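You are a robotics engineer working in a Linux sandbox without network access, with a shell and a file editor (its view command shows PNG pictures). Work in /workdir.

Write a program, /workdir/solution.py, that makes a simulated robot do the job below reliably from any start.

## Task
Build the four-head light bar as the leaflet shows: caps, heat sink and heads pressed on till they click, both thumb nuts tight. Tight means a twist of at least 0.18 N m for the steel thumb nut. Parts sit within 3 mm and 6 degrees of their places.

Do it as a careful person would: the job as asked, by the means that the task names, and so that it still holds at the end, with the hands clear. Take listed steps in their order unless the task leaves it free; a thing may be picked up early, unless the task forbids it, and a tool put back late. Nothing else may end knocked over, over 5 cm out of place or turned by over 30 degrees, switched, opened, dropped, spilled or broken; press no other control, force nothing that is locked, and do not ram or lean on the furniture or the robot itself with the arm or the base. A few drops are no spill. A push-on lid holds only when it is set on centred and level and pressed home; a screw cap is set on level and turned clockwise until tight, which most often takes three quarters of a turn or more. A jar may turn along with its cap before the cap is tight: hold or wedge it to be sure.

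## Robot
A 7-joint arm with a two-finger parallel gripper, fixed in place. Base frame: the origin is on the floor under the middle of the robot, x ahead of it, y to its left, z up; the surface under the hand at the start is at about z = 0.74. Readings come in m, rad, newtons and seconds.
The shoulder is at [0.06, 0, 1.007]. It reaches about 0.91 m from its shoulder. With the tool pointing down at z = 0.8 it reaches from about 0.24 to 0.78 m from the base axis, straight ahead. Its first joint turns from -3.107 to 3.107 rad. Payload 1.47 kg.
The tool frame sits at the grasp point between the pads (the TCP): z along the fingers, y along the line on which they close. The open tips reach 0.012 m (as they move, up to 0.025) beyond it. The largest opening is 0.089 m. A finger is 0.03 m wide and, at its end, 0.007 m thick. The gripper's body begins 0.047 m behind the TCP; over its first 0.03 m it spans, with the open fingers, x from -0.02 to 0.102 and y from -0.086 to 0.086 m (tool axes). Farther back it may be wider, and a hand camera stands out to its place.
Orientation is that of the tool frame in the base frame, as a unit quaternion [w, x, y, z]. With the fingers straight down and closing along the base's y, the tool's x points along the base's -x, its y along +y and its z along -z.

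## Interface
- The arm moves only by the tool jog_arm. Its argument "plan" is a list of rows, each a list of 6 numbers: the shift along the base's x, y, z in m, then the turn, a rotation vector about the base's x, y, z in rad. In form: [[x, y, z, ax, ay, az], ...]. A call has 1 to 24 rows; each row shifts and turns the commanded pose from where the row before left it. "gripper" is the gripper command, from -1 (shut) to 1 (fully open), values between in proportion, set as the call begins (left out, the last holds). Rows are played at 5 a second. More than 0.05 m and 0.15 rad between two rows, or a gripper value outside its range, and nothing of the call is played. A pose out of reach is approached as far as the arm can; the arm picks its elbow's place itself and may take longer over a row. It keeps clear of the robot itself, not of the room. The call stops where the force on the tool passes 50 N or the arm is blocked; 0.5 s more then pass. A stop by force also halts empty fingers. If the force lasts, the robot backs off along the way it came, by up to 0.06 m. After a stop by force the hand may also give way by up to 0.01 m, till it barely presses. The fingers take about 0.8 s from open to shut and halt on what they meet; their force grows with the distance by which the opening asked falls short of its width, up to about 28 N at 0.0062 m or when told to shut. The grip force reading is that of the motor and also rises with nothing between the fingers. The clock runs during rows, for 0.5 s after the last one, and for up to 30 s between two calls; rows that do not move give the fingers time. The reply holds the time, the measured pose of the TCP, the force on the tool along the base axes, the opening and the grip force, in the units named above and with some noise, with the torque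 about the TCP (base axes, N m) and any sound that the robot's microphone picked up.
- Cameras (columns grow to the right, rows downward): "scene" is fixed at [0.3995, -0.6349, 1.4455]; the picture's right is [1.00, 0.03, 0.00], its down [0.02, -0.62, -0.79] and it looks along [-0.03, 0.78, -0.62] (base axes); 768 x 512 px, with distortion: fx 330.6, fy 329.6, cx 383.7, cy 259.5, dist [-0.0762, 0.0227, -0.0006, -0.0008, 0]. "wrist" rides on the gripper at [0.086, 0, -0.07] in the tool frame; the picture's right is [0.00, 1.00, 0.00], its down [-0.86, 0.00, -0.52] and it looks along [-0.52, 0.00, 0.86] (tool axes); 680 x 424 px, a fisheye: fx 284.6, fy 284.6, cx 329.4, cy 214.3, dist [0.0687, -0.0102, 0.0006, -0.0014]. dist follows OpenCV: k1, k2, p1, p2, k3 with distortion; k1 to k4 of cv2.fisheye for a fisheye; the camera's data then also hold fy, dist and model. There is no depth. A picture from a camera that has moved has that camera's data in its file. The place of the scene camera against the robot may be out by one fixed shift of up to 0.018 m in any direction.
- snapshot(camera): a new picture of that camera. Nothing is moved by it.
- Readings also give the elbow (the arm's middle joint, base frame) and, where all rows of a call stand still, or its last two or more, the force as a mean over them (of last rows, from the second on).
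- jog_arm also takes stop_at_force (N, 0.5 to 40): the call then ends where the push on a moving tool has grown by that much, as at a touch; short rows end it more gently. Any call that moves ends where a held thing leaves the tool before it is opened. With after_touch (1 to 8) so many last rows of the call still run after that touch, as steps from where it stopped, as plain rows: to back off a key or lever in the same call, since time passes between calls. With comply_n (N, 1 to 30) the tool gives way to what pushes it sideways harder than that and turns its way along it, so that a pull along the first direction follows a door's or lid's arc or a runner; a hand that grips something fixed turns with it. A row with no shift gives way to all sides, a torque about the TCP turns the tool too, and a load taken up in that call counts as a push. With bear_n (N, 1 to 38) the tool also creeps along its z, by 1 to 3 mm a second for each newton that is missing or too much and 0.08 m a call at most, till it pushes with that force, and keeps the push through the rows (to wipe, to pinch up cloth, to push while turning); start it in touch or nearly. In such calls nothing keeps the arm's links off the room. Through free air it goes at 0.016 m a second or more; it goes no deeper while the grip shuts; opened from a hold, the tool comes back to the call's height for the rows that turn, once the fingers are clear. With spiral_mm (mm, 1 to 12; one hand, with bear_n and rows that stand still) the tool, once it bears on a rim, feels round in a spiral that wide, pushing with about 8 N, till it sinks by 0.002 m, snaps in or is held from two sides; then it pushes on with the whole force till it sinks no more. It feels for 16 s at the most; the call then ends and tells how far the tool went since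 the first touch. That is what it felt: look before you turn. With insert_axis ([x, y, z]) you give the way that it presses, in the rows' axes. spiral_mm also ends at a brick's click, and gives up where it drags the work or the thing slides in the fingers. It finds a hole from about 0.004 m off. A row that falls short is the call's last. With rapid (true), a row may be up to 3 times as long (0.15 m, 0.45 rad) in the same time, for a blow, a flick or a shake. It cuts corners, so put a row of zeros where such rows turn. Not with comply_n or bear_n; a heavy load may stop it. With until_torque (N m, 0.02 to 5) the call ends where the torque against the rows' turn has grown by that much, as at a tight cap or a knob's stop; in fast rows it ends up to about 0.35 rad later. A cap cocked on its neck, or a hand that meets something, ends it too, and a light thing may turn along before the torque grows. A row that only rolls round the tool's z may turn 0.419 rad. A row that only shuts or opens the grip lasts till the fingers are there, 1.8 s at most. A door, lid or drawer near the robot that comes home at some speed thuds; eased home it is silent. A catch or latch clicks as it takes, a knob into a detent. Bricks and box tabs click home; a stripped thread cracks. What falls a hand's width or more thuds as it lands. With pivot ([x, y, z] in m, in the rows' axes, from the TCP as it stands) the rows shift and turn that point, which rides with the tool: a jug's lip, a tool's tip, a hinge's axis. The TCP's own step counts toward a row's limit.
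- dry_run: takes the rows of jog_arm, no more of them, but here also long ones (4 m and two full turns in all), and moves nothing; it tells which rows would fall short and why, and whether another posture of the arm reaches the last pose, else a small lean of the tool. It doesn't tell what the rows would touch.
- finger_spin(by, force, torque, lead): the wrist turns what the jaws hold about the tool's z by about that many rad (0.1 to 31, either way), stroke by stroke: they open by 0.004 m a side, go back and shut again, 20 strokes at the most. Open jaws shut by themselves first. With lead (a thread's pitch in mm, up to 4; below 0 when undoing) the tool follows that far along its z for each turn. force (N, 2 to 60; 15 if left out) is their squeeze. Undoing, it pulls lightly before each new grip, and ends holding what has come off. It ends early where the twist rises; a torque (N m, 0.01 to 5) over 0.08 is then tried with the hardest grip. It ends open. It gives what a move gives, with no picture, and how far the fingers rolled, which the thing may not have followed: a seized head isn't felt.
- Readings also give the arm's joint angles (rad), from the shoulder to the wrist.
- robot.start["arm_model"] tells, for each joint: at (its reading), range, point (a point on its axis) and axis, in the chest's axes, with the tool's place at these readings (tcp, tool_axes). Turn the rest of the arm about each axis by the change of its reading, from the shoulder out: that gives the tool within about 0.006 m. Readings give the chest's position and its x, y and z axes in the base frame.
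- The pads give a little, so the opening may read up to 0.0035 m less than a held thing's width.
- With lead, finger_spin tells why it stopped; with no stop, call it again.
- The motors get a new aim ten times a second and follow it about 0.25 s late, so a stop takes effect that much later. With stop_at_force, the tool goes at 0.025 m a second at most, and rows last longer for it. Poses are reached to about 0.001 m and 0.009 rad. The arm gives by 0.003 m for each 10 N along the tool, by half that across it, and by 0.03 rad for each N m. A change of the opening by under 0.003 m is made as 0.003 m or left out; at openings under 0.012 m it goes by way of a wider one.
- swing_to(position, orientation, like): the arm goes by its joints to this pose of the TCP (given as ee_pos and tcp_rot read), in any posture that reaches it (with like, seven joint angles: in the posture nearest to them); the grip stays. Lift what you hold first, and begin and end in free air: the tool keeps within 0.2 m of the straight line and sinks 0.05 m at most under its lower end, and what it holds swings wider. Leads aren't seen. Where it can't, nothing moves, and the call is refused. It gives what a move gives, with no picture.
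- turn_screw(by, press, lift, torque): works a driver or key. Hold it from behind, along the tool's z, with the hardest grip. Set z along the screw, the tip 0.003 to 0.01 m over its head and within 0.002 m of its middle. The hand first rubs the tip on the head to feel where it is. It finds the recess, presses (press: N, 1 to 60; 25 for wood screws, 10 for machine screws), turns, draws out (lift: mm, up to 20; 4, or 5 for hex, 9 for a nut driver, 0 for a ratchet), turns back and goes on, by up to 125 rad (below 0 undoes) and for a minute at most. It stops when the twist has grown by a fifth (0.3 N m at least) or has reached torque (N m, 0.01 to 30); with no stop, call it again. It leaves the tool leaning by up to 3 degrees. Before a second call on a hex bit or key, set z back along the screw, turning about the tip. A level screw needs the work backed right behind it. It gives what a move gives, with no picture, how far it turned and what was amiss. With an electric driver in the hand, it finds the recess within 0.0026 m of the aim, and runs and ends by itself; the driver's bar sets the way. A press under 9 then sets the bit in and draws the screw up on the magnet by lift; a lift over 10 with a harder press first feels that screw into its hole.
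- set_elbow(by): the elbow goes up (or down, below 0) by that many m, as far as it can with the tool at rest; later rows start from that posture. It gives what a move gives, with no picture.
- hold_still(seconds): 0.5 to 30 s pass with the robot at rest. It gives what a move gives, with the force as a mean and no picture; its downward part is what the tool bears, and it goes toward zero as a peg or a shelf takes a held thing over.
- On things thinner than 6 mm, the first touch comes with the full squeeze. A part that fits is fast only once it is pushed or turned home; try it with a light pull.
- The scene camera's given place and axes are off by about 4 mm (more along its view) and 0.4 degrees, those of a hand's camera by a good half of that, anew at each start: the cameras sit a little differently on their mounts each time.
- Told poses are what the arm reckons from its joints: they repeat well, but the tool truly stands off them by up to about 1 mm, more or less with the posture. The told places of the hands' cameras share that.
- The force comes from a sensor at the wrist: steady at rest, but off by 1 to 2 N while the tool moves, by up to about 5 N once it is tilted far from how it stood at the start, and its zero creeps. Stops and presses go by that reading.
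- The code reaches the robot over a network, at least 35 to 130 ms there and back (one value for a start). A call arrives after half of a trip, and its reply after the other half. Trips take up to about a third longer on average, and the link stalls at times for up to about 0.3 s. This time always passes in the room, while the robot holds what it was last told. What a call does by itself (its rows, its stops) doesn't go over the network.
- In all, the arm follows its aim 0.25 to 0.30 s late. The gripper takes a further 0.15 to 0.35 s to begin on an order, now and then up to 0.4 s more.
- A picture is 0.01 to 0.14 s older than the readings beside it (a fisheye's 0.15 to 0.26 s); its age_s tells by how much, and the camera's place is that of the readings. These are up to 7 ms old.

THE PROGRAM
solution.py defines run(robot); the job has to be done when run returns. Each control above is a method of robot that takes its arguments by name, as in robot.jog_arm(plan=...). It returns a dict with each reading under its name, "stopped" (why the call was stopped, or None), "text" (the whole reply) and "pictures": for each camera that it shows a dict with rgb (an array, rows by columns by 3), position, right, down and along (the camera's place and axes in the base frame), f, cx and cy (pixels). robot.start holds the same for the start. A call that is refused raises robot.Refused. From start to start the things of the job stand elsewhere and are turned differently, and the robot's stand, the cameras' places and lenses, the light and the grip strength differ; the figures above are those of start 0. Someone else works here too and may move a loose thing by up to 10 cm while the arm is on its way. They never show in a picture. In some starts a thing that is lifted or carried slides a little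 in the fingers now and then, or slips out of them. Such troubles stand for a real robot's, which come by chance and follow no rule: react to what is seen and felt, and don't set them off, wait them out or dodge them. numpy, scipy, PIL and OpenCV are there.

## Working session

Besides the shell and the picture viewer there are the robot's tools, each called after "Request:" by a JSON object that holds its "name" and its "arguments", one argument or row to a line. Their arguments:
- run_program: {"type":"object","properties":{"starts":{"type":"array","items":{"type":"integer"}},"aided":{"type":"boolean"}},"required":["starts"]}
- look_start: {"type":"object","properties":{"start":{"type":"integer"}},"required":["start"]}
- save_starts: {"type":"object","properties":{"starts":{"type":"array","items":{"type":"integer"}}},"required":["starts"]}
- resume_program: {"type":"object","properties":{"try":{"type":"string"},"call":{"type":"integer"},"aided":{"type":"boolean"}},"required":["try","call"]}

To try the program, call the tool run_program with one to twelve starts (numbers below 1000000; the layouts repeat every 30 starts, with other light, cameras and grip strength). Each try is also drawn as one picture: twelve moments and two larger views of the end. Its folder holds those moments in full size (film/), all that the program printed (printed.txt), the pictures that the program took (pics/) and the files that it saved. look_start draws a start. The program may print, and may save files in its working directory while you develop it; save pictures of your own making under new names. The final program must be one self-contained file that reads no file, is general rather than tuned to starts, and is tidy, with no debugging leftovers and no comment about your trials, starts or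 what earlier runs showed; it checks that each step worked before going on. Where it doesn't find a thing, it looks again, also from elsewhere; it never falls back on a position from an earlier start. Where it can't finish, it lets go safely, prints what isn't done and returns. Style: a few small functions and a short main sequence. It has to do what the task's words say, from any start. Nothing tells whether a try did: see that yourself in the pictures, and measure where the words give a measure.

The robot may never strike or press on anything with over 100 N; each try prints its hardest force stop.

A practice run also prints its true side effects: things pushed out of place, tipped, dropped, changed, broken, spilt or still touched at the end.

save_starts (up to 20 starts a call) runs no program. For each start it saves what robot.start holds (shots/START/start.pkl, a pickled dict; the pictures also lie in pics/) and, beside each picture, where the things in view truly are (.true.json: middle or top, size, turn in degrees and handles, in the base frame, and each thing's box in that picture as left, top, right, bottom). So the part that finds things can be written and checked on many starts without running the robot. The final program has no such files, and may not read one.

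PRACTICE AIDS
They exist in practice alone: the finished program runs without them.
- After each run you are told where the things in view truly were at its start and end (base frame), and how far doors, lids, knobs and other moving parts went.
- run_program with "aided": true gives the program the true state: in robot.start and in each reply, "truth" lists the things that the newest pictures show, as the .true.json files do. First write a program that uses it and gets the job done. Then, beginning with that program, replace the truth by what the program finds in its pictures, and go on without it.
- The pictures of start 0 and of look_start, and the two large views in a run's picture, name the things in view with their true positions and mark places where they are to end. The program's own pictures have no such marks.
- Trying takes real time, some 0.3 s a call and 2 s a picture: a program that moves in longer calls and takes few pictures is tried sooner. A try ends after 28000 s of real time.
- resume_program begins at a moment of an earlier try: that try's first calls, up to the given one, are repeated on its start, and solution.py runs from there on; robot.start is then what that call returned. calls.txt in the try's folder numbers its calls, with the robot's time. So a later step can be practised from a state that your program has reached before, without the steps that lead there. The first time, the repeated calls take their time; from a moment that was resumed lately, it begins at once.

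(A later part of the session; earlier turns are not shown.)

Request:
{"name": "run_program", "arguments": {
  "starts": [300,303,305,308,310,313,316,318,321,324,326,329],
  "aided": false
}}

```text
start 300: the program ran to its end; ended at 1457 s after 634 calls; force stops 0; side effects: none; picture: runs/027_start300/film.png
truly, at the start (base frame, m): white spacer sleeve middle [0.453, 0.365, 0.754], turned -22.0 degrees; white spacer sleeve middle [0.469, 0.145, 0.754], turned -35.0 degrees; white spacer sleeve middle [0.422, 0.47, 0.754], turned 117.0 degrees; tilt motor middle [0.576, 0.446, 0.757], turned 176.0 degrees; tilt motor middle [0.64, 0.555, 0.757], turned 179.0 degrees; small control board middle [0.761, 0.474, 0.746], turned 61.0 degrees; long bar cover middle [0.717, 0.099, 0.776], turned 92.0 degrees; blue stud cap middle [0.436, 0.238, 0.747], turned 74.0 degrees; blue stud cap middle [0.675, -0.259, 0.747], turned -125.0 degrees; blue stud cap middle [0.71, -0.292, 0.747], turned 16.0 degrees; heat sink middle [0.459, 0.037, 0.749], turned -69.0 degrees; steel thumb nut middle [0.406, 0.334, 0.747], turned 26.0 degrees; steel thumb nut middle [0.444, 0.098, 0.747], turned 61.0 degrees; pixel head middle [0.779, -0.194, 0.765], turned 143.0 degrees; pixel head middle [0.517, -0.286, 0.765], turned -163.0 degrees; pixel head middle [0.522, -0.166, 0.765], turned -28.0 degrees
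truly, at the end (base frame, m): long bar cover middle [0.584, 0.15, 0.812], turned 90.0 degrees; steel thumb nut middle [0.583, 0.358, 0.837], turned -56.0 degrees; steel thumb nut middle [0.584, -0.058, 0.837], turned -32.0 degrees; pixel head middle [0.584, 0.306, 0.857], turned -180.0 degrees; pixel head middle [0.584, 0.202, 0.857], turned -90.0 degrees; pixel head middle [0.584, -0.005, 0.857], turned 0.0 degrees; pixel head middle [0.584, 0.098, 0.857], turned 90.0 degrees; short bar chassis middle [0.583, 0.15, 0.793], turned -90.0 degrees; peg strip middle [0.48, 0.255, 0.748], turned -90.0 degrees; light bar leaflet middle [0.963, 0.112, 0.873], turned -96.0 degrees
The light bar is built.

start 303: the program ran to its end; ended at 1313 s after 563 calls; force stops 0; side effects: none; picture: runs/027_start303/film.png
truly, at the start (base frame, m): white spacer sleeve middle [0.494, 0.566, 0.754], turned 124.0 degrees; white spacer sleeve middle [0.421, 0.533, 0.754], turned 141.0 degrees; white spacer sleeve middle [0.414, 0.2, 0.754], turned -58.0 degrees; white spacer sleeve middle [0.433, -0.041, 0.754], turned 110.0 degrees; tilt motor middle [0.578, 0.537, 0.757], turned 0.0 degrees; tilt motor middle [0.442, 0.441, 0.757], turned -158.0 degrees; small control board middle [0.716, 0.502, 0.746], turned 159.0 degrees; long bar cover middle [0.747, 0.177, 0.776], turned -89.0 degrees; blue stud cap middle [0.434, 0.314, 0.747], turned 27.0 degrees; blue stud cap middle [0.506, -0.105, 0.747], turned -24.0 degrees; blue stud cap middle [0.489, 0.145, 0.747], turned 3.0 degrees; blue stud cap middle [0.794, -0.104, 0.747], turned -158.0 degrees; heat sink middle [0.438, 0.116, 0.749], turned 1.0 degrees; steel thumb nut middle [0.392, 0.361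, 0.747], turned 124.0 degrees; steel thumb nut middle [0.487, 0.025, 0.747], turned 42.0 degrees; pixel head middle [0.582, -0.134, 0.765], turned -42.0 degrees
truly, at the end (base frame, m): long bar cover middle [0.585, 0.2, 0.812], turned -90.0 degrees; steel thumb nut middle [0.585, 0.408, 0.837], turned 47.0 degrees; steel thumb nut middle [0.585, -0.008, 0.837], turned -154.0 degrees; pixel head middle [0.585, 0.356, 0.857], turned 0.0 degrees; pixel head middle [0.585, 0.149, 0.857], turned 0.0 degrees; pixel head middle [0.585, 0.045, 0.857], turned 90.0 degrees; pixel head middle [0.585, 0.252, 0.857], turned 0.0 degrees; short bar chassis middle [0.585, 0.2, 0.793], turned -90.0 degrees; peg strip middle [0.48, 0.305, 0.748], turned -90.0 degrees; light bar leaflet middle [0.985, 0.253, 0.873], turned -95.0 degrees
The light bar is built.

start 305: the program ran to its end; ended at 1343 s after 619 calls; force stops 0; side effects: none; picture: runs/027_start305/film.png
truly, at the start (base frame, m): white spacer sleeve middle [0.481, 0.308, 0.754], turned 120.0 degrees; white spacer sleeve middle [0.48, 0.03, 0.754], turned 159.0 degrees; white spacer sleeve middle [0.446, -0.019, 0.754], turned 62.0 degrees; white spacer sleeve middle [0.555, -0.059, 0.754], turned -90.0 degrees; tilt motor middle [0.492, 0.428, 0.757], turned 40.0 degrees; tilt motor middle [0.74, 0.502, 0.757], turned -66.0 degrees; small control board middle [0.64, 0.45, 0.746], turned -152.0 degrees; long bar cover middle [0.806, 0.084, 0.776], turned -93.0 degrees; blue stud cap middle [0.61, 0.369, 0.747], turned 175.0 degrees; blue stud cap middle [0.507, -0.036, 0.747], turned 159.0 degrees; blue stud cap middle [0.592, -0.177, 0.747], turned -111.0 degrees; blue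 stud cap middle [0.552, -0.121, 0.747], turned -147.0 degrees; heat sink middle [0.467, 0.132, 0.749], turned 0.0 degrees; steel thumb nut middle [0.533, 0.039, 0.747], turned -118.0 degrees; steel thumb nut middle [0.509, -0.088, 0.747], turned -173.0 degrees; pixel head middle [0.649, -0.224, 0.765], turned -11.0 degrees
truly, at the end (base frame, m): long bar cover middle [0.635, 0.101, 0.812], turned -90.0 degrees; steel thumb nut middle [0.635, 0.308, 0.837], turned 179.0 degrees; steel thumb nut middle [0.635, -0.108, 0.837], turned -69.0 degrees; pixel head middle [0.635, -0.055, 0.857], turned 0.0 degrees; pixel head middle [0.635, 0.049, 0.857], turned -90.0 degrees; pixel head middle [0.635, 0.255, 0.857], turned -90.0 degrees; pixel head middle [0.635, 0.152, 0.858], turned 90.0 degrees; short bar chassis middle [0.635, 0.1, 0.793], turned -90.0 degrees; peg strip middle [0.53, 0.205, 0.748], turned -90.0 degrees; light bar leaflet middle [1.022, 0.136, 0.873], turned -97.0 degrees
A setback: the thumb nut is no longer where it was.
The light bar is built.

start 308: the program ran to its end; ended at 1497 s after 667 calls; force stops 0; side effects: none; picture: runs/027_start308/film.png
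truly, at the start (base frame, m): white spacer sleeve middle [0.4, 0.164, 0.754], turned 36.0 degrees; white spacer sleeve middle [0.121, 0.464, 0.754], turned 86.0 degrees; white spacer sleeve middle [0.136, 0.368, 0.754], turned 46.0 degrees; white spacer sleeve middle [0.272, 0.273, 0.754], turned 43.0 degrees; tilt motor middle [0.23, 0.778, 0.757], turned -56.0 degrees; tilt motor middle [0.09, 0.766, 0.757], turned -176.0 degrees; small control board middle [0.136, 0.599, 0.746], turned 120.0 degrees; long bar cover middle [0.47, 0.483, 0.776], turned -41.0 degrees; blue stud cap middle [0.155, 0.341, 0.747], turned -72.0 degrees; blue stud cap middle [0.651, 0.129, 0.747], turned 2.0 degrees; blue stud cap middle [0.396, 0.209, 0.747], turned 98.0 degrees; blue stud cap middle [0.638, 0.455, 0.747], turned 64.0 degrees; heat sink middle [0.493, 0.144, 0.749], turned -131.0 degrees; steel thumb nut middle [0.083, 0.429, 0.747], turned 73.0 degrees; steel thumb nut middle [0.331, 0.29, 0.747], turned -19.0 degrees; pixel head middle [0.317, 0.203, 0.765], turned -159.0 degrees
truly, at the end (base frame, m): long bar cover middle [0.379, 0.379, 0.812], turned -45.0 degrees; steel thumb nut middle [0.231, 0.525, 0.837], turned -8.0 degrees; steel thumb nut middle [0.525, 0.231, 0.837], turned 141.0 degrees; pixel head middle [0.415, 0.342, 0.857], turned -135.0 degrees; pixel head middle [0.342, 0.415, 0.857], turned 135.0 degrees; pixel head middle [0.268, 0.488, 0.857], turned 45.0 degrees; pixel head middle [0.488, 0.269, 0.857], turned 45.0 degrees; peg strip middle [0.23, 0.378, 0.748], turned -45.0 degrees
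A setback: the motor slipped out.
The light bar is built.

start 310: the program ran to its end; ended at 1330 s after 571 calls; force stops 0; side effects: none; picture: runs/027_start310/film.png
truly, at the start (base frame, m): white spacer sleeve middle [0.362, 0.165, 0.754], turned -61.0 degrees; white spacer sleeve middle [0.355, 0.269, 0.754], turned -13.0 degrees; white spacer sleeve middle [0.396, 0.375, 0.754], turned -83.0 degrees; white spacer sleeve middle [0.355, 0.303, 0.754], turned -29.0 degrees; tilt motor middle [0.444, 0.506, 0.757], turned -175.0 degrees; tilt motor middle [0.454, 0.605, 0.757], turned -155.0 degrees; small control board middle [0.615, 0.587, 0.746], turned 163.0 degrees; long bar cover middle [0.708, 0.206, 0.776], turned -90.0 degrees; blue stud cap middle [0.446, 0.191, 0.747], turned 15.0 degrees; blue stud cap middle [0.445, 0.008, 0.747], turned -138.0 degrees; blue stud cap middle [0.387, 0.088, 0.747], turned -27.0 degrees; blue stud cap middle [0.439, -0.235, 0.747], turned -77.0 degrees; heat sink middle [0.533, -0.116, 0.749], turned 67.0 degrees; steel thumb nut middle [0.43, 0.065, 0.747], turned 121.0 degrees; steel thumb nut middle [0.406, 0.146, 0.747], turned 169.0 degrees; pixel head middle [0.657, -0.308, 0.765], turned 58.0 degrees
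truly, at the end (base frame, m): long bar cover middle [0.534, 0.199, 0.812], turned -90.0 degrees; steel thumb nut middle [0.535, 0.408, 0.837], turned -77.0 degrees; steel thumb nut middle [0.535, -0.008, 0.837], turned 62.0 degrees; pixel head middle [0.535, 0.045, 0.857], turned 90.0 degrees; pixel head middle [0.535, 0.148, 0.857], turned -90.0 degrees; pixel head middle [0.534, 0.252, 0.857], turned 0.0 degrees; pixel head middle [0.535, 0.356, 0.858], turned 0.0 degrees; short bar chassis middle [0.535, 0.2, 0.793], turned -90.0 degrees; peg strip middle [0.43, 0.305, 0.748], turned -90.0 degrees
A setback: the board is no longer where it was.
The light bar is built.

start 313: the program ran to its end; ended at 1177 s after 502 calls; force stops 0; side effects: none; picture: runs/027_start313/film.png
truly, at the start (base frame, m): white spacer sleeve middle [0.385, 0.157, 0.754], turned -99.0 degrees; white spacer sleeve middle [0.36, 0.2, 0.754], turned -101.0 degrees; white spacer sleeve middle [0.383, 0.346, 0.754], turned -95.0 degrees; white spacer sleeve middle [0.395, 0.068, 0.754], turned -65.0 degrees; tilt motor middle [0.675, 0.471, 0.757], turned 122.0 degrees; tilt motor middle [0.407, 0.621, 0.757], turned -177.0 degrees; small control board middle [0.466, 0.486, 0.746], turned -17.0 degrees; long bar cover middle [0.674, 0.165, 0.776], turned -86.0 degrees; blue stud cap middle [0.419, 0.142, 0.747], turned 57.0 degrees; blue stud cap middle [0.395, 0.441, 0.747], turned 84.0 degrees; blue stud cap middle [0.398, -0.163, 0.747], turned 15.0 degrees; blue stud cap middle [0.442, 0.03, 0.747], turned 5.0 degrees; heat sink middle [0.371, -0.076, 0.749], turned 72.0 degrees; steel thumb nut middle [0.36, 0.021, 0.747], turned 77.0 degrees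; steel thumb nut middle [0.339, 0.291, 0.747], turned -10.0 degrees; pixel head middle [0.671, -0.246, 0.765], turned -173.0 degrees
truly, at the end (base frame, m): long bar cover middle [0.536, 0.15, 0.812], turned -90.0 degrees; steel thumb nut middle [0.535, -0.058, 0.837], turned 41.0 degrees; steel thumb nut middle [0.535, 0.358, 0.837], turned -85.0 degrees; pixel head middle [0.535, 0.202, 0.857], turned 180.0 degrees; pixel head middle [0.535, -0.005, 0.857], turned 90.0 degrees; pixel head middle [0.535, 0.098, 0.857], turned 90.0 degrees; pixel head middle [0.535, 0.305, 0.857], turned 90.0 degrees; short bar chassis middle [0.535, 0.15, 0.793], turned -90.0 degrees; peg strip middle [0.43, 0.255, 0.748], turned -90.0 degrees; light bar leaflet middle [0.936, 0.143, 0.873], turned -95.0 degrees
The light bar is built.

start 316: the program ran to its end; ended at 1306 s after 580 calls; force stops 0; side effects: none; picture: runs/027_start316/film.png
truly, at the start (base frame, m): white spacer sleeve middle [0.374, 0.265, 0.754], turned 144.0 degrees; white spacer sleeve middle [0.405, 0.304, 0.754], turned 84.0 degrees; white spacer sleeve middle [0.394, 0.346, 0.754], turned 142.0 degrees; white spacer sleeve middle [0.391, -0.073, 0.754], turned -10.0 degrees; tilt motor middle [0.57, 0.458, 0.757], turned -172.0 degrees; tilt motor middle [0.412, 0.499, 0.757], turned 170.0 degrees; small control board middle [0.633, 0.304, 0.746], turned 147.0 degrees; long bar cover middle [0.661, -0.018, 0.776], turned -88.0 degrees; blue stud cap middle [0.348, 0.322, 0.747], turned -142.0 degrees; blue stud cap middle [0.329, 0.044, 0.747], turned 97.0 degrees; blue stud cap middle [0.573, -0.287, 0.747], turned 13.0 degrees; blue stud cap middle [0.327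, -0.031, 0.747], turned -11.0 degrees; heat sink middle [0.369, 0.035, 0.749], turned 24.0 degrees; steel thumb nut middle [0.33, 0.144, 0.747], turned 162.0 degrees; steel thumb nut middle [0.407, -0.285, 0.747], turned -161.0 degrees; pixel head middle [0.481, -0.237, 0.765], turned -175.0 degrees
truly, at the end (base frame, m): long bar cover middle [0.486, 0.05, 0.812], turned -90.0 degrees; steel thumb nut middle [0.485, 0.258, 0.837], turned -35.0 degrees; steel thumb nut middle [0.485, -0.158, 0.837], turned -145.0 degrees; pixel head middle [0.485, 0.102, 0.857], turned 179.0 degrees; pixel head middle [0.485, -0.001, 0.857], turned 1.0 degrees; pixel head middle [0.485, 0.205, 0.857], turned 180.0 degrees; pixel head middle [0.484, -0.105, 0.857], turned 90.0 degrees; short bar chassis middle [0.485, 0.05, 0.793], turned -90.0 degrees; peg strip middle [0.38, 0.155, 0.748], turned -90.0 degrees; light bar leaflet middle [0.847, 0.175, 0.873], turned -92.0 degrees
A setback: the head slipped out.
A setback: the head slipped out.
The light bar is built.

start 318: the program ran to its end; ended at 1720 s after 774 calls; force stops 0; side effects: none; picture: runs/027_start318/film.png
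truly, at the start (base frame, m): white spacer sleeve middle [0.41, 0.564, 0.754], turned -57.0 degrees; white spacer sleeve middle [0.375, 0.124, 0.754], turned 107.0 degrees; white spacer sleeve middle [0.343, 0.176, 0.754], turned 165.0 degrees; white spacer sleeve middle [0.449, 0.045, 0.754], turned 150.0 degrees; tilt motor middle [0.368, 0.625, 0.757], turned -149.0 degrees; tilt motor middle [0.206, 0.379, 0.757], turned -7.0 degrees; small control board middle [0.17, 0.481, 0.746], turned -45.0 degrees; long bar cover middle [0.631, 0.341, 0.776], turned -42.0 degrees; blue stud cap middle [0.714, -0.073, 0.747], turned -126.0 degrees; blue stud cap middle [0.668, -0.039, 0.747], turned -63.0 degrees; blue stud cap middle [0.434, 0.109, 0.747], turned 74.0 degrees; heat sink middle [0.278, 0.25, 0.749], turned -124.0 degrees; steel thumb nut middle [0.524, -0.021, 0.747], turned -28.0 degrees; steel thumb nut middle [0.627, -0.067, 0.747], turned -161.0 degrees; pixel head middle [0.845, 0.026, 0.765], turned 68.0 degrees; pixel head middle [0.772, -0.105, 0.765], turned 88.0 degrees
truly, at the end (base frame, m): long bar cover middle [0.52, 0.238, 0.812], turned -45.0 degrees; steel thumb nut middle [0.373, 0.384, 0.837], turned -146.0 degrees; pixel head middle [0.483, 0.274, 0.857], turned 135.0 degrees; pixel head middle [0.41, 0.347, 0.857], turned 135.0 degrees; pixel head middle [0.557, 0.201, 0.857], turned -135.0 degrees; pixel head middle [0.63, 0.127, 0.857], turned -135.0 degrees; short bar chassis middle [0.52, 0.237, 0.793], turned -45.0 degrees; peg strip middle [0.371, 0.237, 0.748], turned -45.0 degrees; light bar leaflet middle [0.797, 0.459, 0.873], turned -46.0 degrees
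A setback: the sleeve is no longer where it was.
A setback: something is in the hand's way.
The light bar is built.

start 321: the program ran to its end; ended at 1500 s after 668 calls; force stops 0; side effects: none; picture: runs/027_start321/film.png
truly, at the start (base frame, m): white spacer sleeve middle [0.322, 0.159, 0.754], turned -7.0 degrees; white spacer sleeve middle [0.357, 0.07, 0.754], turned -27.0 degrees; white spacer sleeve middle [0.324, 0.24, 0.754], turned 158.0 degrees; white spacer sleeve middle [0.33, -0.358, 0.754], turned 74.0 degrees; tilt motor middle [0.733, 0.268, 0.757], turned 142.0 degrees; tilt motor middle [0.5, 0.179, 0.757], turned -123.0 degrees; small control board middle [0.476, 0.327, 0.746], turned -157.0 degrees; long bar cover middle [0.662, -0.13, 0.776], turned -90.0 degrees; blue stud cap middle [0.378, -0.199, 0.747], turned -140.0 degrees; blue stud cap middle [0.305, 0.003, 0.747], turned -22.0 degrees; blue stud cap middle [0.478, -0.468, 0.747], turned 120.0 degrees; blue stud cap middle [0.396, -0.419, 0.747], turned 79.0 degrees; heat sink middle [0.392, -0.367, 0.749], turned -137.0 degrees; steel thumb nut middle [0.418, 0.142, 0.747], turned -88.0 degrees; steel thumb nut middle [0.327, -0.136, 0.747], turned -46.0 degrees; pixel head middle [0.352, -0.297, 0.765], turned 130.0 degrees
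truly, at the end (base frame, m): long bar cover middle [0.485, -0.149, 0.812], turned -90.0 degrees; steel thumb nut middle [0.485, -0.358, 0.837], turned 168.0 degrees; steel thumb nut middle [0.485, 0.058, 0.837], turned -11.0 degrees; pixel head middle [0.485, -0.305, 0.857], turned -180.0 degrees; pixel head middle [0.485, -0.201, 0.857], turned 0.0 degrees; pixel head middle [0.484, 0.005, 0.857], turned 90.0 degrees; pixel head middle [0.485, -0.098, 0.857], turned 0.0 degrees; short bar chassis middle [0.485, -0.15, 0.793], turned -90.0 degrees; peg strip middle [0.38, -0.045, 0.748], turned -90.0 degrees
A setback: the sleeve is no longer where it was.
The light bar is built.

start 324: the program ran to its end; ended at 1967 s after 926 calls; force stops 0; side effects: none; picture: runs/027_start324/film.png
truly, at the start (base frame, m): white spacer sleeve middle [0.299, 0.231, 0.754], turned 150.0 degrees; white spacer sleeve middle [0.197, 0.344, 0.754], turned -46.0 degrees; white spacer sleeve middle [0.356, 0.485, 0.754], turned 85.0 degrees; white spacer sleeve middle [0.677, 0.388, 0.754], turned -147.0 degrees; tilt motor middle [0.472, 0.615, 0.757], turned 171.0 degrees; tilt motor middle [0.265, 0.468, 0.757], turned 49.0 degrees; small control board middle [0.234, 0.565, 0.746], turned -37.0 degrees; long bar cover middle [0.613, 0.326, 0.776], turned -46.0 degrees; blue stud cap middle [0.485, 0.088, 0.747], turned 25.0 degrees; blue stud cap middle [0.268, 0.202, 0.747], turned 5.0 degrees; blue stud cap middle [0.534, 0.081, 0.747], turned -16.0 degrees; blue stud cap middle [0.502, 0.055, 0.747], turned 168.0 degrees; heat sink middle [0.668, -0.023, 0.749], turned 158.0 degrees; steel thumb nut middle [0.302, 0.408, 0.747], turned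 -41.0 degrees; steel thumb nut middle [0.6, 0.025, 0.747], turned 77.0 degrees; pixel head middle [0.761, -0.072, 0.765], turned -32.0 degrees
truly, at the end (base frame, m): long bar cover middle [0.519, 0.238, 0.812], turned -45.0 degrees; steel thumb nut middle [0.373, 0.384, 0.837], turned -162.0 degrees; pixel head middle [0.41, 0.347, 0.857], turned 45.0 degrees; pixel head middle [0.556, 0.2, 0.857], turned -135.0 degrees; pixel head middle [0.483, 0.274, 0.857], turned 135.0 degrees; pixel head middle [0.629, 0.127, 0.857], turned 45.0 degrees; short bar chassis middle [0.52, 0.237, 0.793], turned -45.0 degrees; peg strip middle [0.371, 0.237, 0.748], turned -45.0 degrees; light bar leaflet middle [0.783, 0.483, 0.873], turned -41.0 degrees
A setback: the cap slipped out.
A setback: the fingers didn't get hold of the cap.
A setback: the heat sink slipped out.
A setback: the cover slipped out.
The light bar is built.

start 326: the program crashed; ended at 481 s after 242 calls; force stops 0; side effects: lb spacer0 is still touched; picture: runs/027_start326/film.png
truly, at the start (base frame, m): white spacer sleeve middle [0.061, 0.469, 0.754], turned 163.0 degrees; white spacer sleeve middle [0.135, 0.342, 0.754], turned 5.0 degrees; white spacer sleeve middle [0.306, 0.278, 0.754], turned 19.0 degrees; white spacer sleeve middle [0.189, 0.576, 0.754], turned 15.0 degrees; tilt motor middle [0.277, 0.718, 0.757], turned 4.0 degrees; tilt motor middle [0.137, 0.787, 0.757], turned 144.0 degrees; small control board middle [0.06, 0.577, 0.746], turned -15.0 degrees; long bar cover middle [0.508, 0.478, 0.776], turned -45.0 degrees; blue stud cap middle [0.535, -0.001, 0.747], turned 12.0 degrees; blue stud cap middle [0.249, 0.298, 0.747], turned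 38.0 degrees; blue stud cap middle [0.696, 0.075, 0.747], turned 10.0 degrees; blue stud cap middle [0.634, 0.091, 0.747], turned -21.0 degrees; heat sink middle [0.472, 0.096, 0.749], turned -124.0 degrees; steel thumb nut middle [0.432, 0.145, 0.747], turned 176.0 degrees; steel thumb nut middle [0.12, 0.425, 0.747], turned -59.0 degrees; pixel head middle [0.689, 0.17, 0.765], turned -11.0 degrees
truly, at the end (base frame, m): white spacer sleeve middle [0.049, 0.495, 0.774], turned -89.0 degrees; white spacer sleeve middle [0.135, 0.342, 0.754], turned 5.0 degrees; white spacer sleeve middle [0.306, 0.278, 0.754], turned 19.0 degrees; white spacer sleeve middle [0.189, 0.576, 0.754], turned 15.0 degrees; tilt motor middle [0.277, 0.718, 0.757], turned 4.0 degrees; tilt motor middle [0.137, 0.787, 0.757], turned 144.0 degrees; small control board middle [0.06, 0.577, 0.746], turned -15.0 degrees; long bar cover middle [0.508, 0.478, 0.776], turned -45.0 degrees; blue stud cap middle [0.535, -0.001, 0.747], turned 12.0 degrees; blue stud cap middle [0.249, 0.298, 0.747], turned 38.0 degrees; blue stud cap middle [0.696, 0.075, 0.747], turned 10.0 degrees; blue stud cap middle [0.634, 0.091, 0.747], turned -21.0 degrees; heat sink middle [0.472, 0.096, 0.749], turned -124.0 degrees; steel thumb nut middle [0.432, 0.145, 0.747], turned 176.0 degrees; steel thumb nut middle [0.12, 0.425, 0.747], turned -59.0 degrees; pixel head middle [0.689, 0.17, 0.765], turned -11.0 degrees
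A setback: the sleeve is no longer where it was.
Traceback (most recent call last):
  File "solution.py", line 1978, in run
    persist(bench, kind)
    ~~~~~~~^^^^^^^^^^^^^
  File "solution.py", line 1941, in persist
    return install(bench, kind)
  File "solution.py", line 1915, in install
    fetch(bench, kind)
    ~~~~~^^^^^^^^^^^^^
  File "solution.py", line 1847, in fetch
    move(bench, grasp)
    ~~~~^^^^^^^^^^^^^^
  File "solution.py", line 1828, in move
    put_down(bench)
    ~~~~~~~~^^^^^^^
  File "solution.py", line 1805, in put_down
    approach(arm, shifted(goal, 0.008 * UP))
    ~~~~~~~~^^^^^^^^^^^^^^^^^^^^^^^^^^^^^^^^
  File "solution.py", line 1554, in approach
    arm.jog([0.6 * step_between(arm.tool, goal)])
    ~~~~~~~^^^^^^^^^^^^^^^^^^^^^^^^^^^^^^^^^^^^^^
  File "solution.py", line 408, in jog
    stopped = self.read(self.robot.jog_arm(plan=plan, **options))["stopped"]
                        ~~~~~~~~~~~~~~~~~~^^^^^^^^^^^^^^^^^^^^^^
Refused: row 1 steps farther than a row can; nothing moved

start 329: the program ran to its end; ended at 1641 s after 802 calls; force stops 0; side effects: none; picture: runs/027_start329/film.png
truly, at the start (base frame, m): white spacer sleeve middle [0.418, 0.422, 0.754], turned 96.0 degrees; white spacer sleeve middle [0.503, 0.264, 0.754], turned 126.0 degrees; white spacer sleeve middle [0.48, 0.339, 0.754], turned 99.0 degrees; white spacer sleeve middle [0.467, 0.276, 0.754], turned -34.0 degrees; tilt motor middle [0.536, 0.367, 0.757], turned 81.0 degrees; tilt motor middle [0.477, 0.493, 0.757], turned -71.0 degrees; small control board middle [0.763, 0.334, 0.746], turned 152.0 degrees; long bar cover middle [0.742, 0.022, 0.776], turned -91.0 degrees; blue stud cap middle [0.491, -0.126, 0.747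], turned 79.0 degrees; blue stud cap middle [0.425, 0.013, 0.747], turned 169.0 degrees; blue stud cap middle [0.402, -0.09, 0.747], turned -165.0 degrees; heat sink middle [0.416, 0.269, 0.749], turned 132.0 degrees; steel thumb nut middle [0.455, -0.064, 0.747], turned -132.0 degrees; steel thumb nut middle [0.432, 0.321, 0.747], turned -122.0 degrees; pixel head middle [0.866, -0.309, 0.765], turned -155.0 degrees; pixel head middle [0.515, -0.245, 0.765], turned -52.0 degrees
truly, at the end (base frame, m): long bar cover middle [0.586, 0.05, 0.812], turned -90.0 degrees; steel thumb nut middle [0.585, 0.258, 0.837], turned 90.0 degrees; pixel head middle [0.585, 0.205, 0.857], turned -90.0 degrees; pixel head middle [0.585, -0.002, 0.857], turned 90.0 degrees; pixel head middle [0.585, 0.102, 0.857], turned 0.0 degrees; pixel head middle [0.585, -0.105, 0.858], turned -90.0 degrees; short bar chassis middle [0.585, 0.05, 0.793], turned -90.0 degrees; peg strip middle [0.48, 0.155, 0.748], turned -90.0 degrees; light bar leaflet middle [0.969, 0.054, 0.873], turned -83.0 degrees
A setback: the sleeve is no longer where it was.
A setback: the thumb nut slipped out.
A setback: the fingers didn't get hold of the head.
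A setback: the fingers didn't get hold of the head.
A setback: the head slipped out.
The light bar is built.
```

```bash
cd /workdir && cp solution.py tmp/solution_027.py && tail -14 runs/027_start326/calls.txt | cut -c1-420; sed -n '/^class Arm/,$p' src/c_arm.py
```

```text
228 437.3 s snapshot
229 440.5 s swing_to
230 441.4 s jog_arm
231 441.4 s snapshot
232 464.9 s swing_to
233 466.3 s jog_arm
234 467.1 s jog_arm
235 473.0 s jog_arm
236 473.8 s jog_arm
237 474.6 s jog_arm
238 475.8 s jog_arm
239 479.7 s jog_arm
240 480.5 s jog_arm
241 481.3 s jog_arm
class Arm:
    """The robot's readings and its moves, by poses instead of rows."""

    def __init__(self, robot):
        self.robot = robot
        self.model = robot.start["arm_model"]
        self.chest = np.array(robot.start["chest position"])
        self.shoulder = self.chest + self.model["point"][1]
        self.mount = np.eye(4)
        self.clicks = 0
        self.read(robot.start)
        self.camera = inverse(self.tool) @ self.view(robot.start).told

    def read(self, reply):
        w, x, y, z = reply["tcp_rot"]
        self.tool = pose(reply["ee_pos"], Rotation.from_quat([x, y, z, w]).as_rotvec())
        self.joints = np.array(reply["joint angles"])
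        self.gap = reply["finger_gap"]
        self.clicks += str(reply.get("heard")).count("snap")
        return reply

    @property
    def tcp(self):
        return self.tool[:3, 3]

    def forward(self, joints):
        """The tool's pose at these joint angles, and a point on each joint's axis with that axis."""
        T, lines = np.eye(4), []
        for angle, at, point, axis in zip(joints, *(self.model[k] for k in ("at", "point", "axis"))):
            point, axis = self.chest + point, np.array(axis)
            lines.append((apply(T, point), T[:3, :3] @ axis))
            T = T @ turned_about(point, axis * (angle - at))
        home = pose(self.chest + self.model["tcp"])
        home[:3, :3] = np.transpose(self.model["tool_axes"])
        return T @ home, *np.transpose(lines, (1, 0, 2))

    def forearm(self, joints):
        """Points under the links from the elbow to the hand."""
        elbow, _, wrist, flange = self.forward(joints)[1][3:]
        spine = np.vstack([np.linspace(elbow, wrist, 16), np.linspace(wrist, flange, 6)])
        belly = np.vstack([cylinder(90, -25, -25, sides=12), cylinder(40, -48, -48, sides=6)])
        return (spine[:, None] + belly).reshape(-1, 3)

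    def polar(self, T):
        """Bearing and distance from the shoulder's axis, height, lean and roll of a tool pose."""
        x, y, _ = T[:3, 3] - self.shoulder
        bearing = math.atan2(y, x)
        local = upright((0, 0, 0), -bearing) @ T
        axis = np.cross(-UP, local[:3, 2])
        lean = axis * lean_of(T) / max(norm(axis), 1e-9)
        roll = yaw_of(pose(turn=-lean) @ local)
        return np.array([bearing, math.hypot(x, y), T[2, 3], lean[0], lean[1], roll])

    def from_polar(self, bearing, distance, z, lean_x=0.0, lean_y=0.0, roll=0.0):
        return (upright(self.shoulder * (1, 1, 0), bearing) @ pose((distance, 0, z), (lean_x, lean_y, 0))
                @ pointing_down((0, 0, 0), roll))

    def posture(self, T):
        """Joint angles with the elbow up that reach T with some reserve, or None."""
        if not 0.25 < norm(apply(T, (0, 0, -0.27)) - self.shoulder) < 0.82:
            return None
        bearing, *_, roll = self.polar(T)
        joints, free = np.array([bearing, 0.5, 0, 1.5, 0, 1.0, -roll]), [0, 1, 3, 4, 5, 6]
        for _ in range(20):
            now, points, axes = self.forward(joints)
            miss = step_between(now, T)
            if norm(miss) < 5e-4:
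                low, high = np.transpose(self.model["range"])
                fits = np.all((joints > low + 0.15) & (joints < high - 0.15))
                return joints if fits and joints[3] > 0.68 else None
            J = np.c_[np.cross(axes, now[:3, 3] - points), axes][free].T
            joints[free] += np.clip(np.linalg.solve(J.T @ J + 1e-4 * np.eye(6), J.T @ miss), -0.4, 0.4)
        return None

    def jog(self, rows, gap=None, **options):
        """Play the rows. Gives the reason if they were stopped."""
        if gap is not None:
            options["gripper"] = float(np.clip(2 * gap / MAX_GAP - 1, -1, 1))
        for first in range(0, len(rows), 24):
            plan = [[float(v) for v in row] for row in rows[first:first + 24]]
            stopped = self.read(self.robot.jog_arm(plan=plan, **options))["stopped"]
            if stopped:
                return stopped
        return None

    def follow(self, path, step, **options):
        """Move along path(0..1), easing in and out."""
        def rows(count):
            poses = [path(0.5 * t + 0.25 - 0.25 * math.cos(math.pi * t))
                     for t in np.linspace(0, 1, count + 1)]
            return np.array([step_between(a, b) for a, b in zip(poses, poses[1:])])
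        probe = 16 * rows(16)
        need = max(np.linalg.norm(probe[:, :3], axis=1).max() / step,
                   np.linalg.norm(probe[:, 3:], axis=1).max() / 0.14)
        return self.jog(rows(math.ceil(need + 1e-6)), **options)

    def through(self, poses, step):
        """Move through these poses without a halt."""
        rows = []
        for a, b in zip([self.tool, *poses], poses):
            row = step_between(a, b)
            count = math.ceil(max(norm(row[:3]) / step, norm(row[3:]) / 0.14, 1))
            rows += [row / count] * count
        return self.jog(rows)

    def line_to(self, goal, step=0.03, **options):
        start = self.tool
        shift, turn = goal[:3, 3] - start[:3, 3], turn_between(start, goal)
        return self.follow(lambda t: shifted(turned_about(start[:3, 3], t * turn) @ start, t * shift),
                           step, **options)

    def rise(self, height, step=0.03):
        return self.line_to(shifted(self.tool, height * UP), step)

    def sink(self, depth, force, step=0.002):
        """Go straight down till the push has grown by force."""
        count = max(1, math.ceil(depth / step))
        return self.jog([[0, 0, -depth / count, 0, 0, 0]] * count, stop_at_force=force)

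    def swing_to(self, goal):
        """Go to the goal by the joints, or else round the shoulder."""
        x, y, z, w = Rotation.from_matrix(goal[:3, :3]).as_quat()
        joints = self.posture(goal)
        if joints is None:
            raise Trouble("a place is out of reach")
        try:
            stopped = self.read(self.robot.swing_to(position=goal[:3, 3].tolist(), orientation=[w, x, y, z],
                                                    like=joints.tolist()))["stopped"]
        except self.robot.Refused:
            start, end = self.polar(self.tool), self.polar(goal)
            stopped = self.follow(lambda t: self.from_polar(*(start + t * (end - start))), 0.04)
        if stopped and norm(self.tcp - goal[:3, 3]) > 0.01:
            raise Trouble(f"the arm was stopped on its way: {stopped}")

    def set_gap(self, gap):
        self.jog([STILL], gap=gap)

    def aimed_at(self, target, yaw, lean, distance):
        """The tool pose that has the target in the middle of the picture."""
        T = pointing_down((0, 0, 0), yaw, lean)
        return shifted(T, target - apply(T @ self.camera, (0, 0, distance)))

    def view(self, reply):
        hand = fingers(FINGER_AS_SEEN, self.gap) + PALM_AS_SEEN
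        return View(reply["pictures"]["wrist"], self.mount, [apply(self.tool, s) for s in hand])

    def look(self, gap=None):
        self.jog([STILL], gap=gap)
        return self.view(self.robot.snapshot(camera="wrist"))
```

View /workdir/runs/027_start326/film.png

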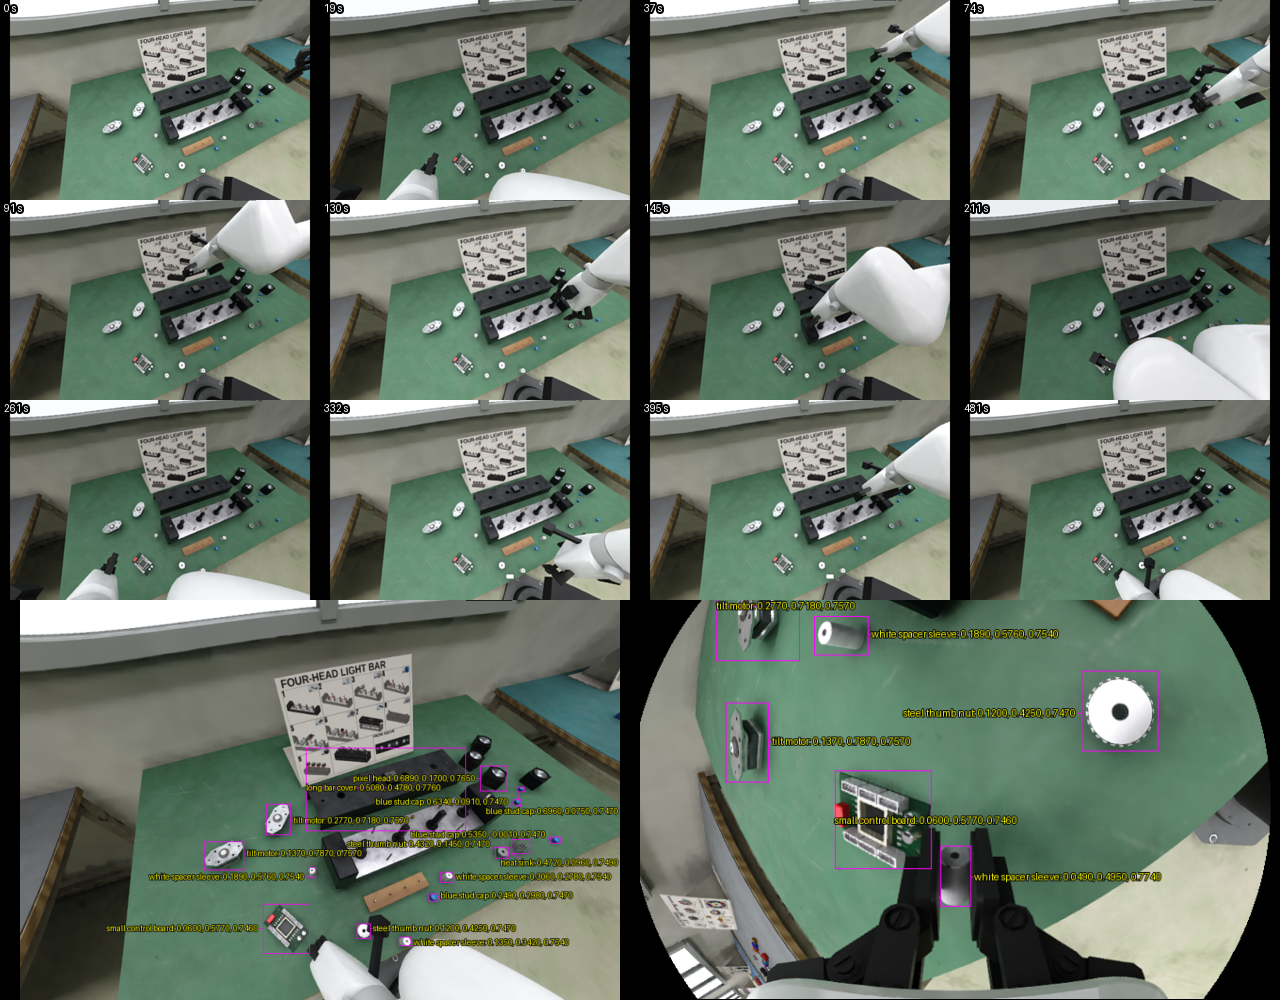

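```bash
cd /workdir && ls -la runs/027_start326 | head -20; ls runs/027_start326/pics | tail -5; ls runs/027_start326/film; grep -rhi "short" runs/0[12]*/printed.txt | head -5; cat tmp/dev.py | head -60
```

```text
total 1624
drwxr-xr-x   4 agent agent    4096 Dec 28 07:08 .
drwxr-xr-x 169 agent agent    4096 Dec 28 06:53 ..
-rw-r--r--   1 agent agent    4792 Jan  1  1970 calls.txt
drwxr-xr-x   2 agent agent    4096 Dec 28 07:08 film
-rw-r--r--   1 agent agent 1538057 Jan  1  1970 film.png
drwxr-xr-x   2 agent agent    4096 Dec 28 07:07 pics
-rw-r--r--   1 agent agent    1439 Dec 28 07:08 printed.txt
-rw-r--r--   1 agent agent   91845 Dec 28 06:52 solution.py
255_wrist.png
258_wrist.json
258_wrist.png
261_wrist.json
261_wrist.png
00_0s.png
01_19s.png
02_37s.png
03_74s.png
04_91s.png
05_130s.png
06_145s.png
07_211s.png
08_261s.png
09_332s.png
10_395s.png
11_481s.png
[508/225] [('long bar cover', [0.1, 0.7, 72.2], 0), ('heat sink', [0.1, 0.7, 61.2], 0), ('short bar chassis', [0.1, 0.7, 53.2], 0)]


# ================================================================ dev logging
import pickle, time, os, traceback
np.set_printoptions(suppress=True, linewidth=200)
DEV = dict(call=0, t=0.0, t0=time.time(), shots=[], bench=None, arm=None)
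def kname(k): return k.name
KINDS = {kname(k): k for k in (*PARTS, BAR, STRIP, LEAFLET)}
def truth_of(bench, kind, spot):
    key = {'heat sink': 'sink', 'thumb nut': 'nut'}.get(kind.name, kind.name)
    c = [x for x in (DEV['shots'][-1]['truth'] if DEV['shots'] else None) or [] if x['name'].endswith(key) and not any(t.kind is kind and not t.astray and apart(t.middle, x['centre']) < 0.008 for t in bench.things)]
    return min(c, key=lambda x: apart(x['centre'], spot), default=None)
def truth_near(bench, kind, spot):
    x = truth_of(bench, kind, spot)
    return f"TRUE {np.round(apply(inverse(bench.bar), x['centre']) / MM).tolist()} {x['tilt']}" if x else ''
def _fmt(a):
    if isinstance(a, np.ndarray): return str(a.round(2).tolist())
    if isinstance(a, (float, np.floating)): return f"{a:.3g}"
    return str(a)
def note(*a):
    with open('log.txt', 'a') as f: f.write(f"#{DEV['call']} {DEV['t']:.0f}s/{time.time()-DEV['t0']:.0f} " + ' '.join(map(_fmt, a)) + '\n')
def rel(bench, T, place=(0, 0)):
    R = inverse(bench.bar) @ T
    return np.r_[R[:3, 3] / MM - (*place, 0), yaw_of(R), lean_of(R)]
def stock(bench):
    DEV['bench'] = bench
    return '; '.join(f"{kname(t.kind)}{'*' * t.astray} {np.round(apply(inverse(bench.bar), t.middle)[:2] / MM).astype(int).tolist()} {getattr(t, 'q', '')}" for t in bench.loose)
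def freeze(bench):
    return dict(fitted=[(kname(t.kind), t.pose) for t in bench.fitted], loose=[(kname(t.kind), t.pose) for t in bench.loose], outline=bench.outline, astray=[t.astray for t in bench.loose],
                mount=bench.arm.mount, surveys=bench.surveys, held=bench.held and (kname(bench.held.thing.kind), bench.held.tool))
def checkpoint(bench):
    DEV['bench'] = bench
    pickle.dump(freeze(bench), open(f"state_{DEV['call']}.pkl", 'wb'))
    note('=== checkpoint', len(bench.fitted) - 1)
def thaw(robot, path):
    st = pickle.load(open(path, 'rb')); arm = Arm(robot); arm.mount = st['mount']; arm.jog([STILL])
    return Bench(arm, [Thing(KINDS[n], T) for n, T in st['fitted']], [Thing(KINDS[n], T, a) for (n, T), a in zip(st['loose'], st.get('astray', [False] * 99))], outline=st['outline'], surveys=st['surveys'])
_KNOWN = {'stopped', 'text', 'time_s', 'ee_pos', 'tcp_rot', 'force', 'moment', 'finger_gap', 'grasp_force', 'joint angles', 'elbow', 'chest position', 'chest axes', 'pictures', 'truth', 'mean force', "joints allow a turn about the tool's z of"}
class Spy:
    def __init__(s, robot):
        s._r = robot; s.start = robot.start; s.Refused = robot.Refused
        pickle.dump({k: v for k, v in robot.start.items()}, open('start.pkl', 'wb'))
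    def __getattr__(s, name):
        def call(**kw):
            try: r = getattr(s._r, name)(**kw)
            except s.Refused as e:
                DEV['call'] += 1; note('REFUSED', name, e); raise
            DEV['call'] += 1; DEV['t'] = r.get('time_s', DEV['t'])
            extra = {k: v for k, v in r.items() if k not in _KNOWN and not k.startswith('stopped in')}
            stop = (r.get('stopped') or '').split(';')[0].replace('the force on the tool changed by as much as was asked', 'touch')
            opts = {k: (round(v, 2) if isinstance(v, float) else v) for k, v in kw.items() if k not in ('plan', 'position', 'orientation', 'like', 'camera')}
            with open('calls.log', 'a') as f:
                f.write(f"#{DEV['call']} {DEV['t']} {name} {len(kw.get('plan', ''))} {np.sum(kw.get('plan', [[0]]), 0).round(4).tolist()} {opts} -> {r.get('ee_pos')} F{r.get('force')} M{r.get('moment')} g{r.get('finger_gap')} J{r.get('joint angles')} {stop} {extra}\n")
            if 'heard' in extra or name == 'finger_spin' or (stop and 'touch' not in stop): note('  >', name, stop, extra)
            if name == 'snapshot':
                arm, bench = DEV['arm'], DEV['bench']
                DEV['shots'].append(dict(call=DEV['call'], tool=arm.tool, gap=arm.gap, mount=arm.mount, state=bench and freeze(bench), truth=r.get('truth'),
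                                         pic={k: v for k, v in r['pictures']['wrist'].items() if k != 'rgb'}))
                pickle.dump(DEV['shots'], open('shots.pkl', 'wb'))
            return r
```

```bash
cd /workdir && cat > solution.py <<'EOF'
def run(robot):
    print(robot.start["text"])
    print({k: v for k, v in robot.start.items() if k not in ("pictures", "text")})
    for row in ([0, 0, 0.05, 0, 0, 0], [0, 0, -0.02, 0, 0, 0], [0.05, 0, 0, 0, 0, 0], [-0.05, 0, 0, 0, 0, 0], [0, 0.05, 0, 0, 0, 0], [0, -0.05, 0, 0, 0, 0],
                [0, 0, 0, 0.3, 0, 0], [0, 0, 0, -0.3, 0, 0], [0, 0, 0, 0, 0, 0.3], [0, 0, 0, 0, 0, -0.3]):
        r = robot.dry_run(plan=[row])
        print(row, {k: v for k, v in r.items() if k != "pictures"})
EOF
```

```text
(no output)
```

Request:
{"name": "resume_program", "arguments": {
  "try": "027_start326",
  "call": 239
}}

```text
start 326: the program ran to its end; ended at 480 s after 10 calls; force stops 0; side effects: lb spacer0 is still touched; picture: runs/028_start326/film.png
truly, at the start (base frame, m): white spacer sleeve middle [0.061, 0.469, 0.754], turned 163.0 degrees; white spacer sleeve middle [0.135, 0.342, 0.754], turned 5.0 degrees; white spacer sleeve middle [0.306, 0.278, 0.754], turned 19.0 degrees; white spacer sleeve middle [0.189, 0.576, 0.754], turned 15.0 degrees; tilt motor middle [0.277, 0.718, 0.757], turned 4.0 degrees; tilt motor middle [0.137, 0.787, 0.757], turned 144.0 degrees; small control board middle [0.06, 0.577, 0.746], turned -15.0 degrees; long bar cover middle [0.508, 0.478, 0.776], turned -45.0 degrees; blue stud cap middle [0.535, -0.001, 0.747], turned 12.0 degrees; blue stud cap middle [0.249, 0.298, 0.747], turned 38.0 degrees; blue stud cap middle [0.696, 0.075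, 0.747], turned 10.0 degrees; blue stud cap middle [0.634, 0.091, 0.747], turned -21.0 degrees; heat sink middle [0.472, 0.096, 0.749], turned -124.0 degrees; steel thumb nut middle [0.432, 0.145, 0.747], turned 176.0 degrees; steel thumb nut middle [0.12, 0.425, 0.747], turned -59.0 degrees; pixel head middle [0.689, 0.17, 0.765], turned -11.0 degrees
truly, at the end (base frame, m): white spacer sleeve middle [0.05, 0.494, 0.774], turned -89.0 degrees; white spacer sleeve middle [0.135, 0.342, 0.754], turned 5.0 degrees; white spacer sleeve middle [0.306, 0.278, 0.754], turned 19.0 degrees; white spacer sleeve middle [0.189, 0.576, 0.754], turned 15.0 degrees; tilt motor middle [0.277, 0.718, 0.757], turned 4.0 degrees; tilt motor middle [0.137, 0.787, 0.757], turned 144.0 degrees; small control board middle [0.06, 0.577, 0.746], turned -15.0 degrees; long bar cover middle [0.508, 0.478, 0.776], turned -45.0 degrees; blue stud cap middle [0.535, -0.001, 0.747], turned 12.0 degrees; blue stud cap middle [0.249, 0.298, 0.747], turned 38.0 degrees; blue stud cap middle [0.696, 0.075, 0.747], turned 10.0 degrees; blue stud cap middle [0.634, 0.091, 0.747], turned -21.0 degrees; heat sink middle [0.472, 0.096, 0.749], turned -124.0 degrees; steel thumb nut middle [0.432, 0.145, 0.747], turned 176.0 degrees; steel thumb nut middle [0.12, 0.425, 0.747], turned -59.0 degrees; pixel head middle [0.689, 0.17, 0.765], turned -11.0 degrees
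s the last pose)", 'would fall short': "row 1 (row 1: the arm would meet the robot's body; short by 0.02 m and 0.0 rad; another posture of the arm reaches the last pose)"}
[0.05, 0, 0, 0, 0, 0] {'stopped': None, 'text': "would fall short: row 1 (row 1: the arm would meet the robot's body; short by 0.047 m and 0.0 rad; another posture of the arm reaches the last pose)", 'would fall short': "row 1 (row 1: the arm would meet the robot's body; short by 0.047 m and 0.0 rad; another posture of the arm reaches the last pose)"}
[-0.05, 0, 0, 0, 0, 0] {'stopped': None, 'text': "would fall short: row 1 (row 1: the arm would meet the robot's body; short by 0.012 m and 0.0 rad; another posture of the arm reaches the last pose)", 'would fall short': "row 1 (row 1: the arm would meet the robot's body; short by 0.012 m and 0.0 rad; another posture of the arm reaches the last pose)"}
[0, 0.05, 0, 0, 0, 0] {'stopped': None, 'text': "would fall short: row 1 (row 1: the arm would meet the robot's body; short by 0.047 m and 0.0 rad; another posture of the arm reaches the last pose)", 'would fall short': "row 1 (row 1: the arm would meet the robot's body; short by 0.047 m and 0.0 rad; another posture of the arm reaches the last pose)"}
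[0, -0.05, 0, 0, 0, 0] {'stopped': None, 'text': "would fall short: row 1 (row 1: the arm would meet the robot's body; short by 0.036 m and 0.0 rad; another posture of the arm reaches the last pose)", 'would fall short': "row 1 (row 1: the arm would meet the robot's body; short by 0.036 m and 0.0 rad; another posture of the arm reaches the last pose)"}
[0, 0, 0, 0.3, 0, 0] {'stopped': None, 'text': "would fall short: row 1 (row 1: the arm would meet the robot's body; short by 0.0 m and 0.314 rad; another posture of the arm reaches the last pose)", 'would fall short': "row 1 (row 1: the arm would meet the robot's body; short by 0.0 m and 0.314 rad; another posture of the arm reaches the last pose)"}
[0, 0, 0, -0.3, 0, 0] {'stopped': None, 'text': 'every row is in reach', 'every row is in reach': ''}
[0, 0, 0, 0, 0, 0.3] {'stopped': None, 'text': "would fall short: row 1 (row 1: the arm would meet the robot's body; short by 0.0 m and 0.297 rad; another posture of the arm reaches the last pose)", 'would fall short': "row 1 (row 1: the arm would meet the robot's body; short by 0.0 m and 0.297 rad; another posture of the arm reaches the last pose)"}
[0, 0, 0, 0, 0, -0.3] {'stopped': None, 'text': 'every row is in reach', 'every row is in reach': ''}
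```

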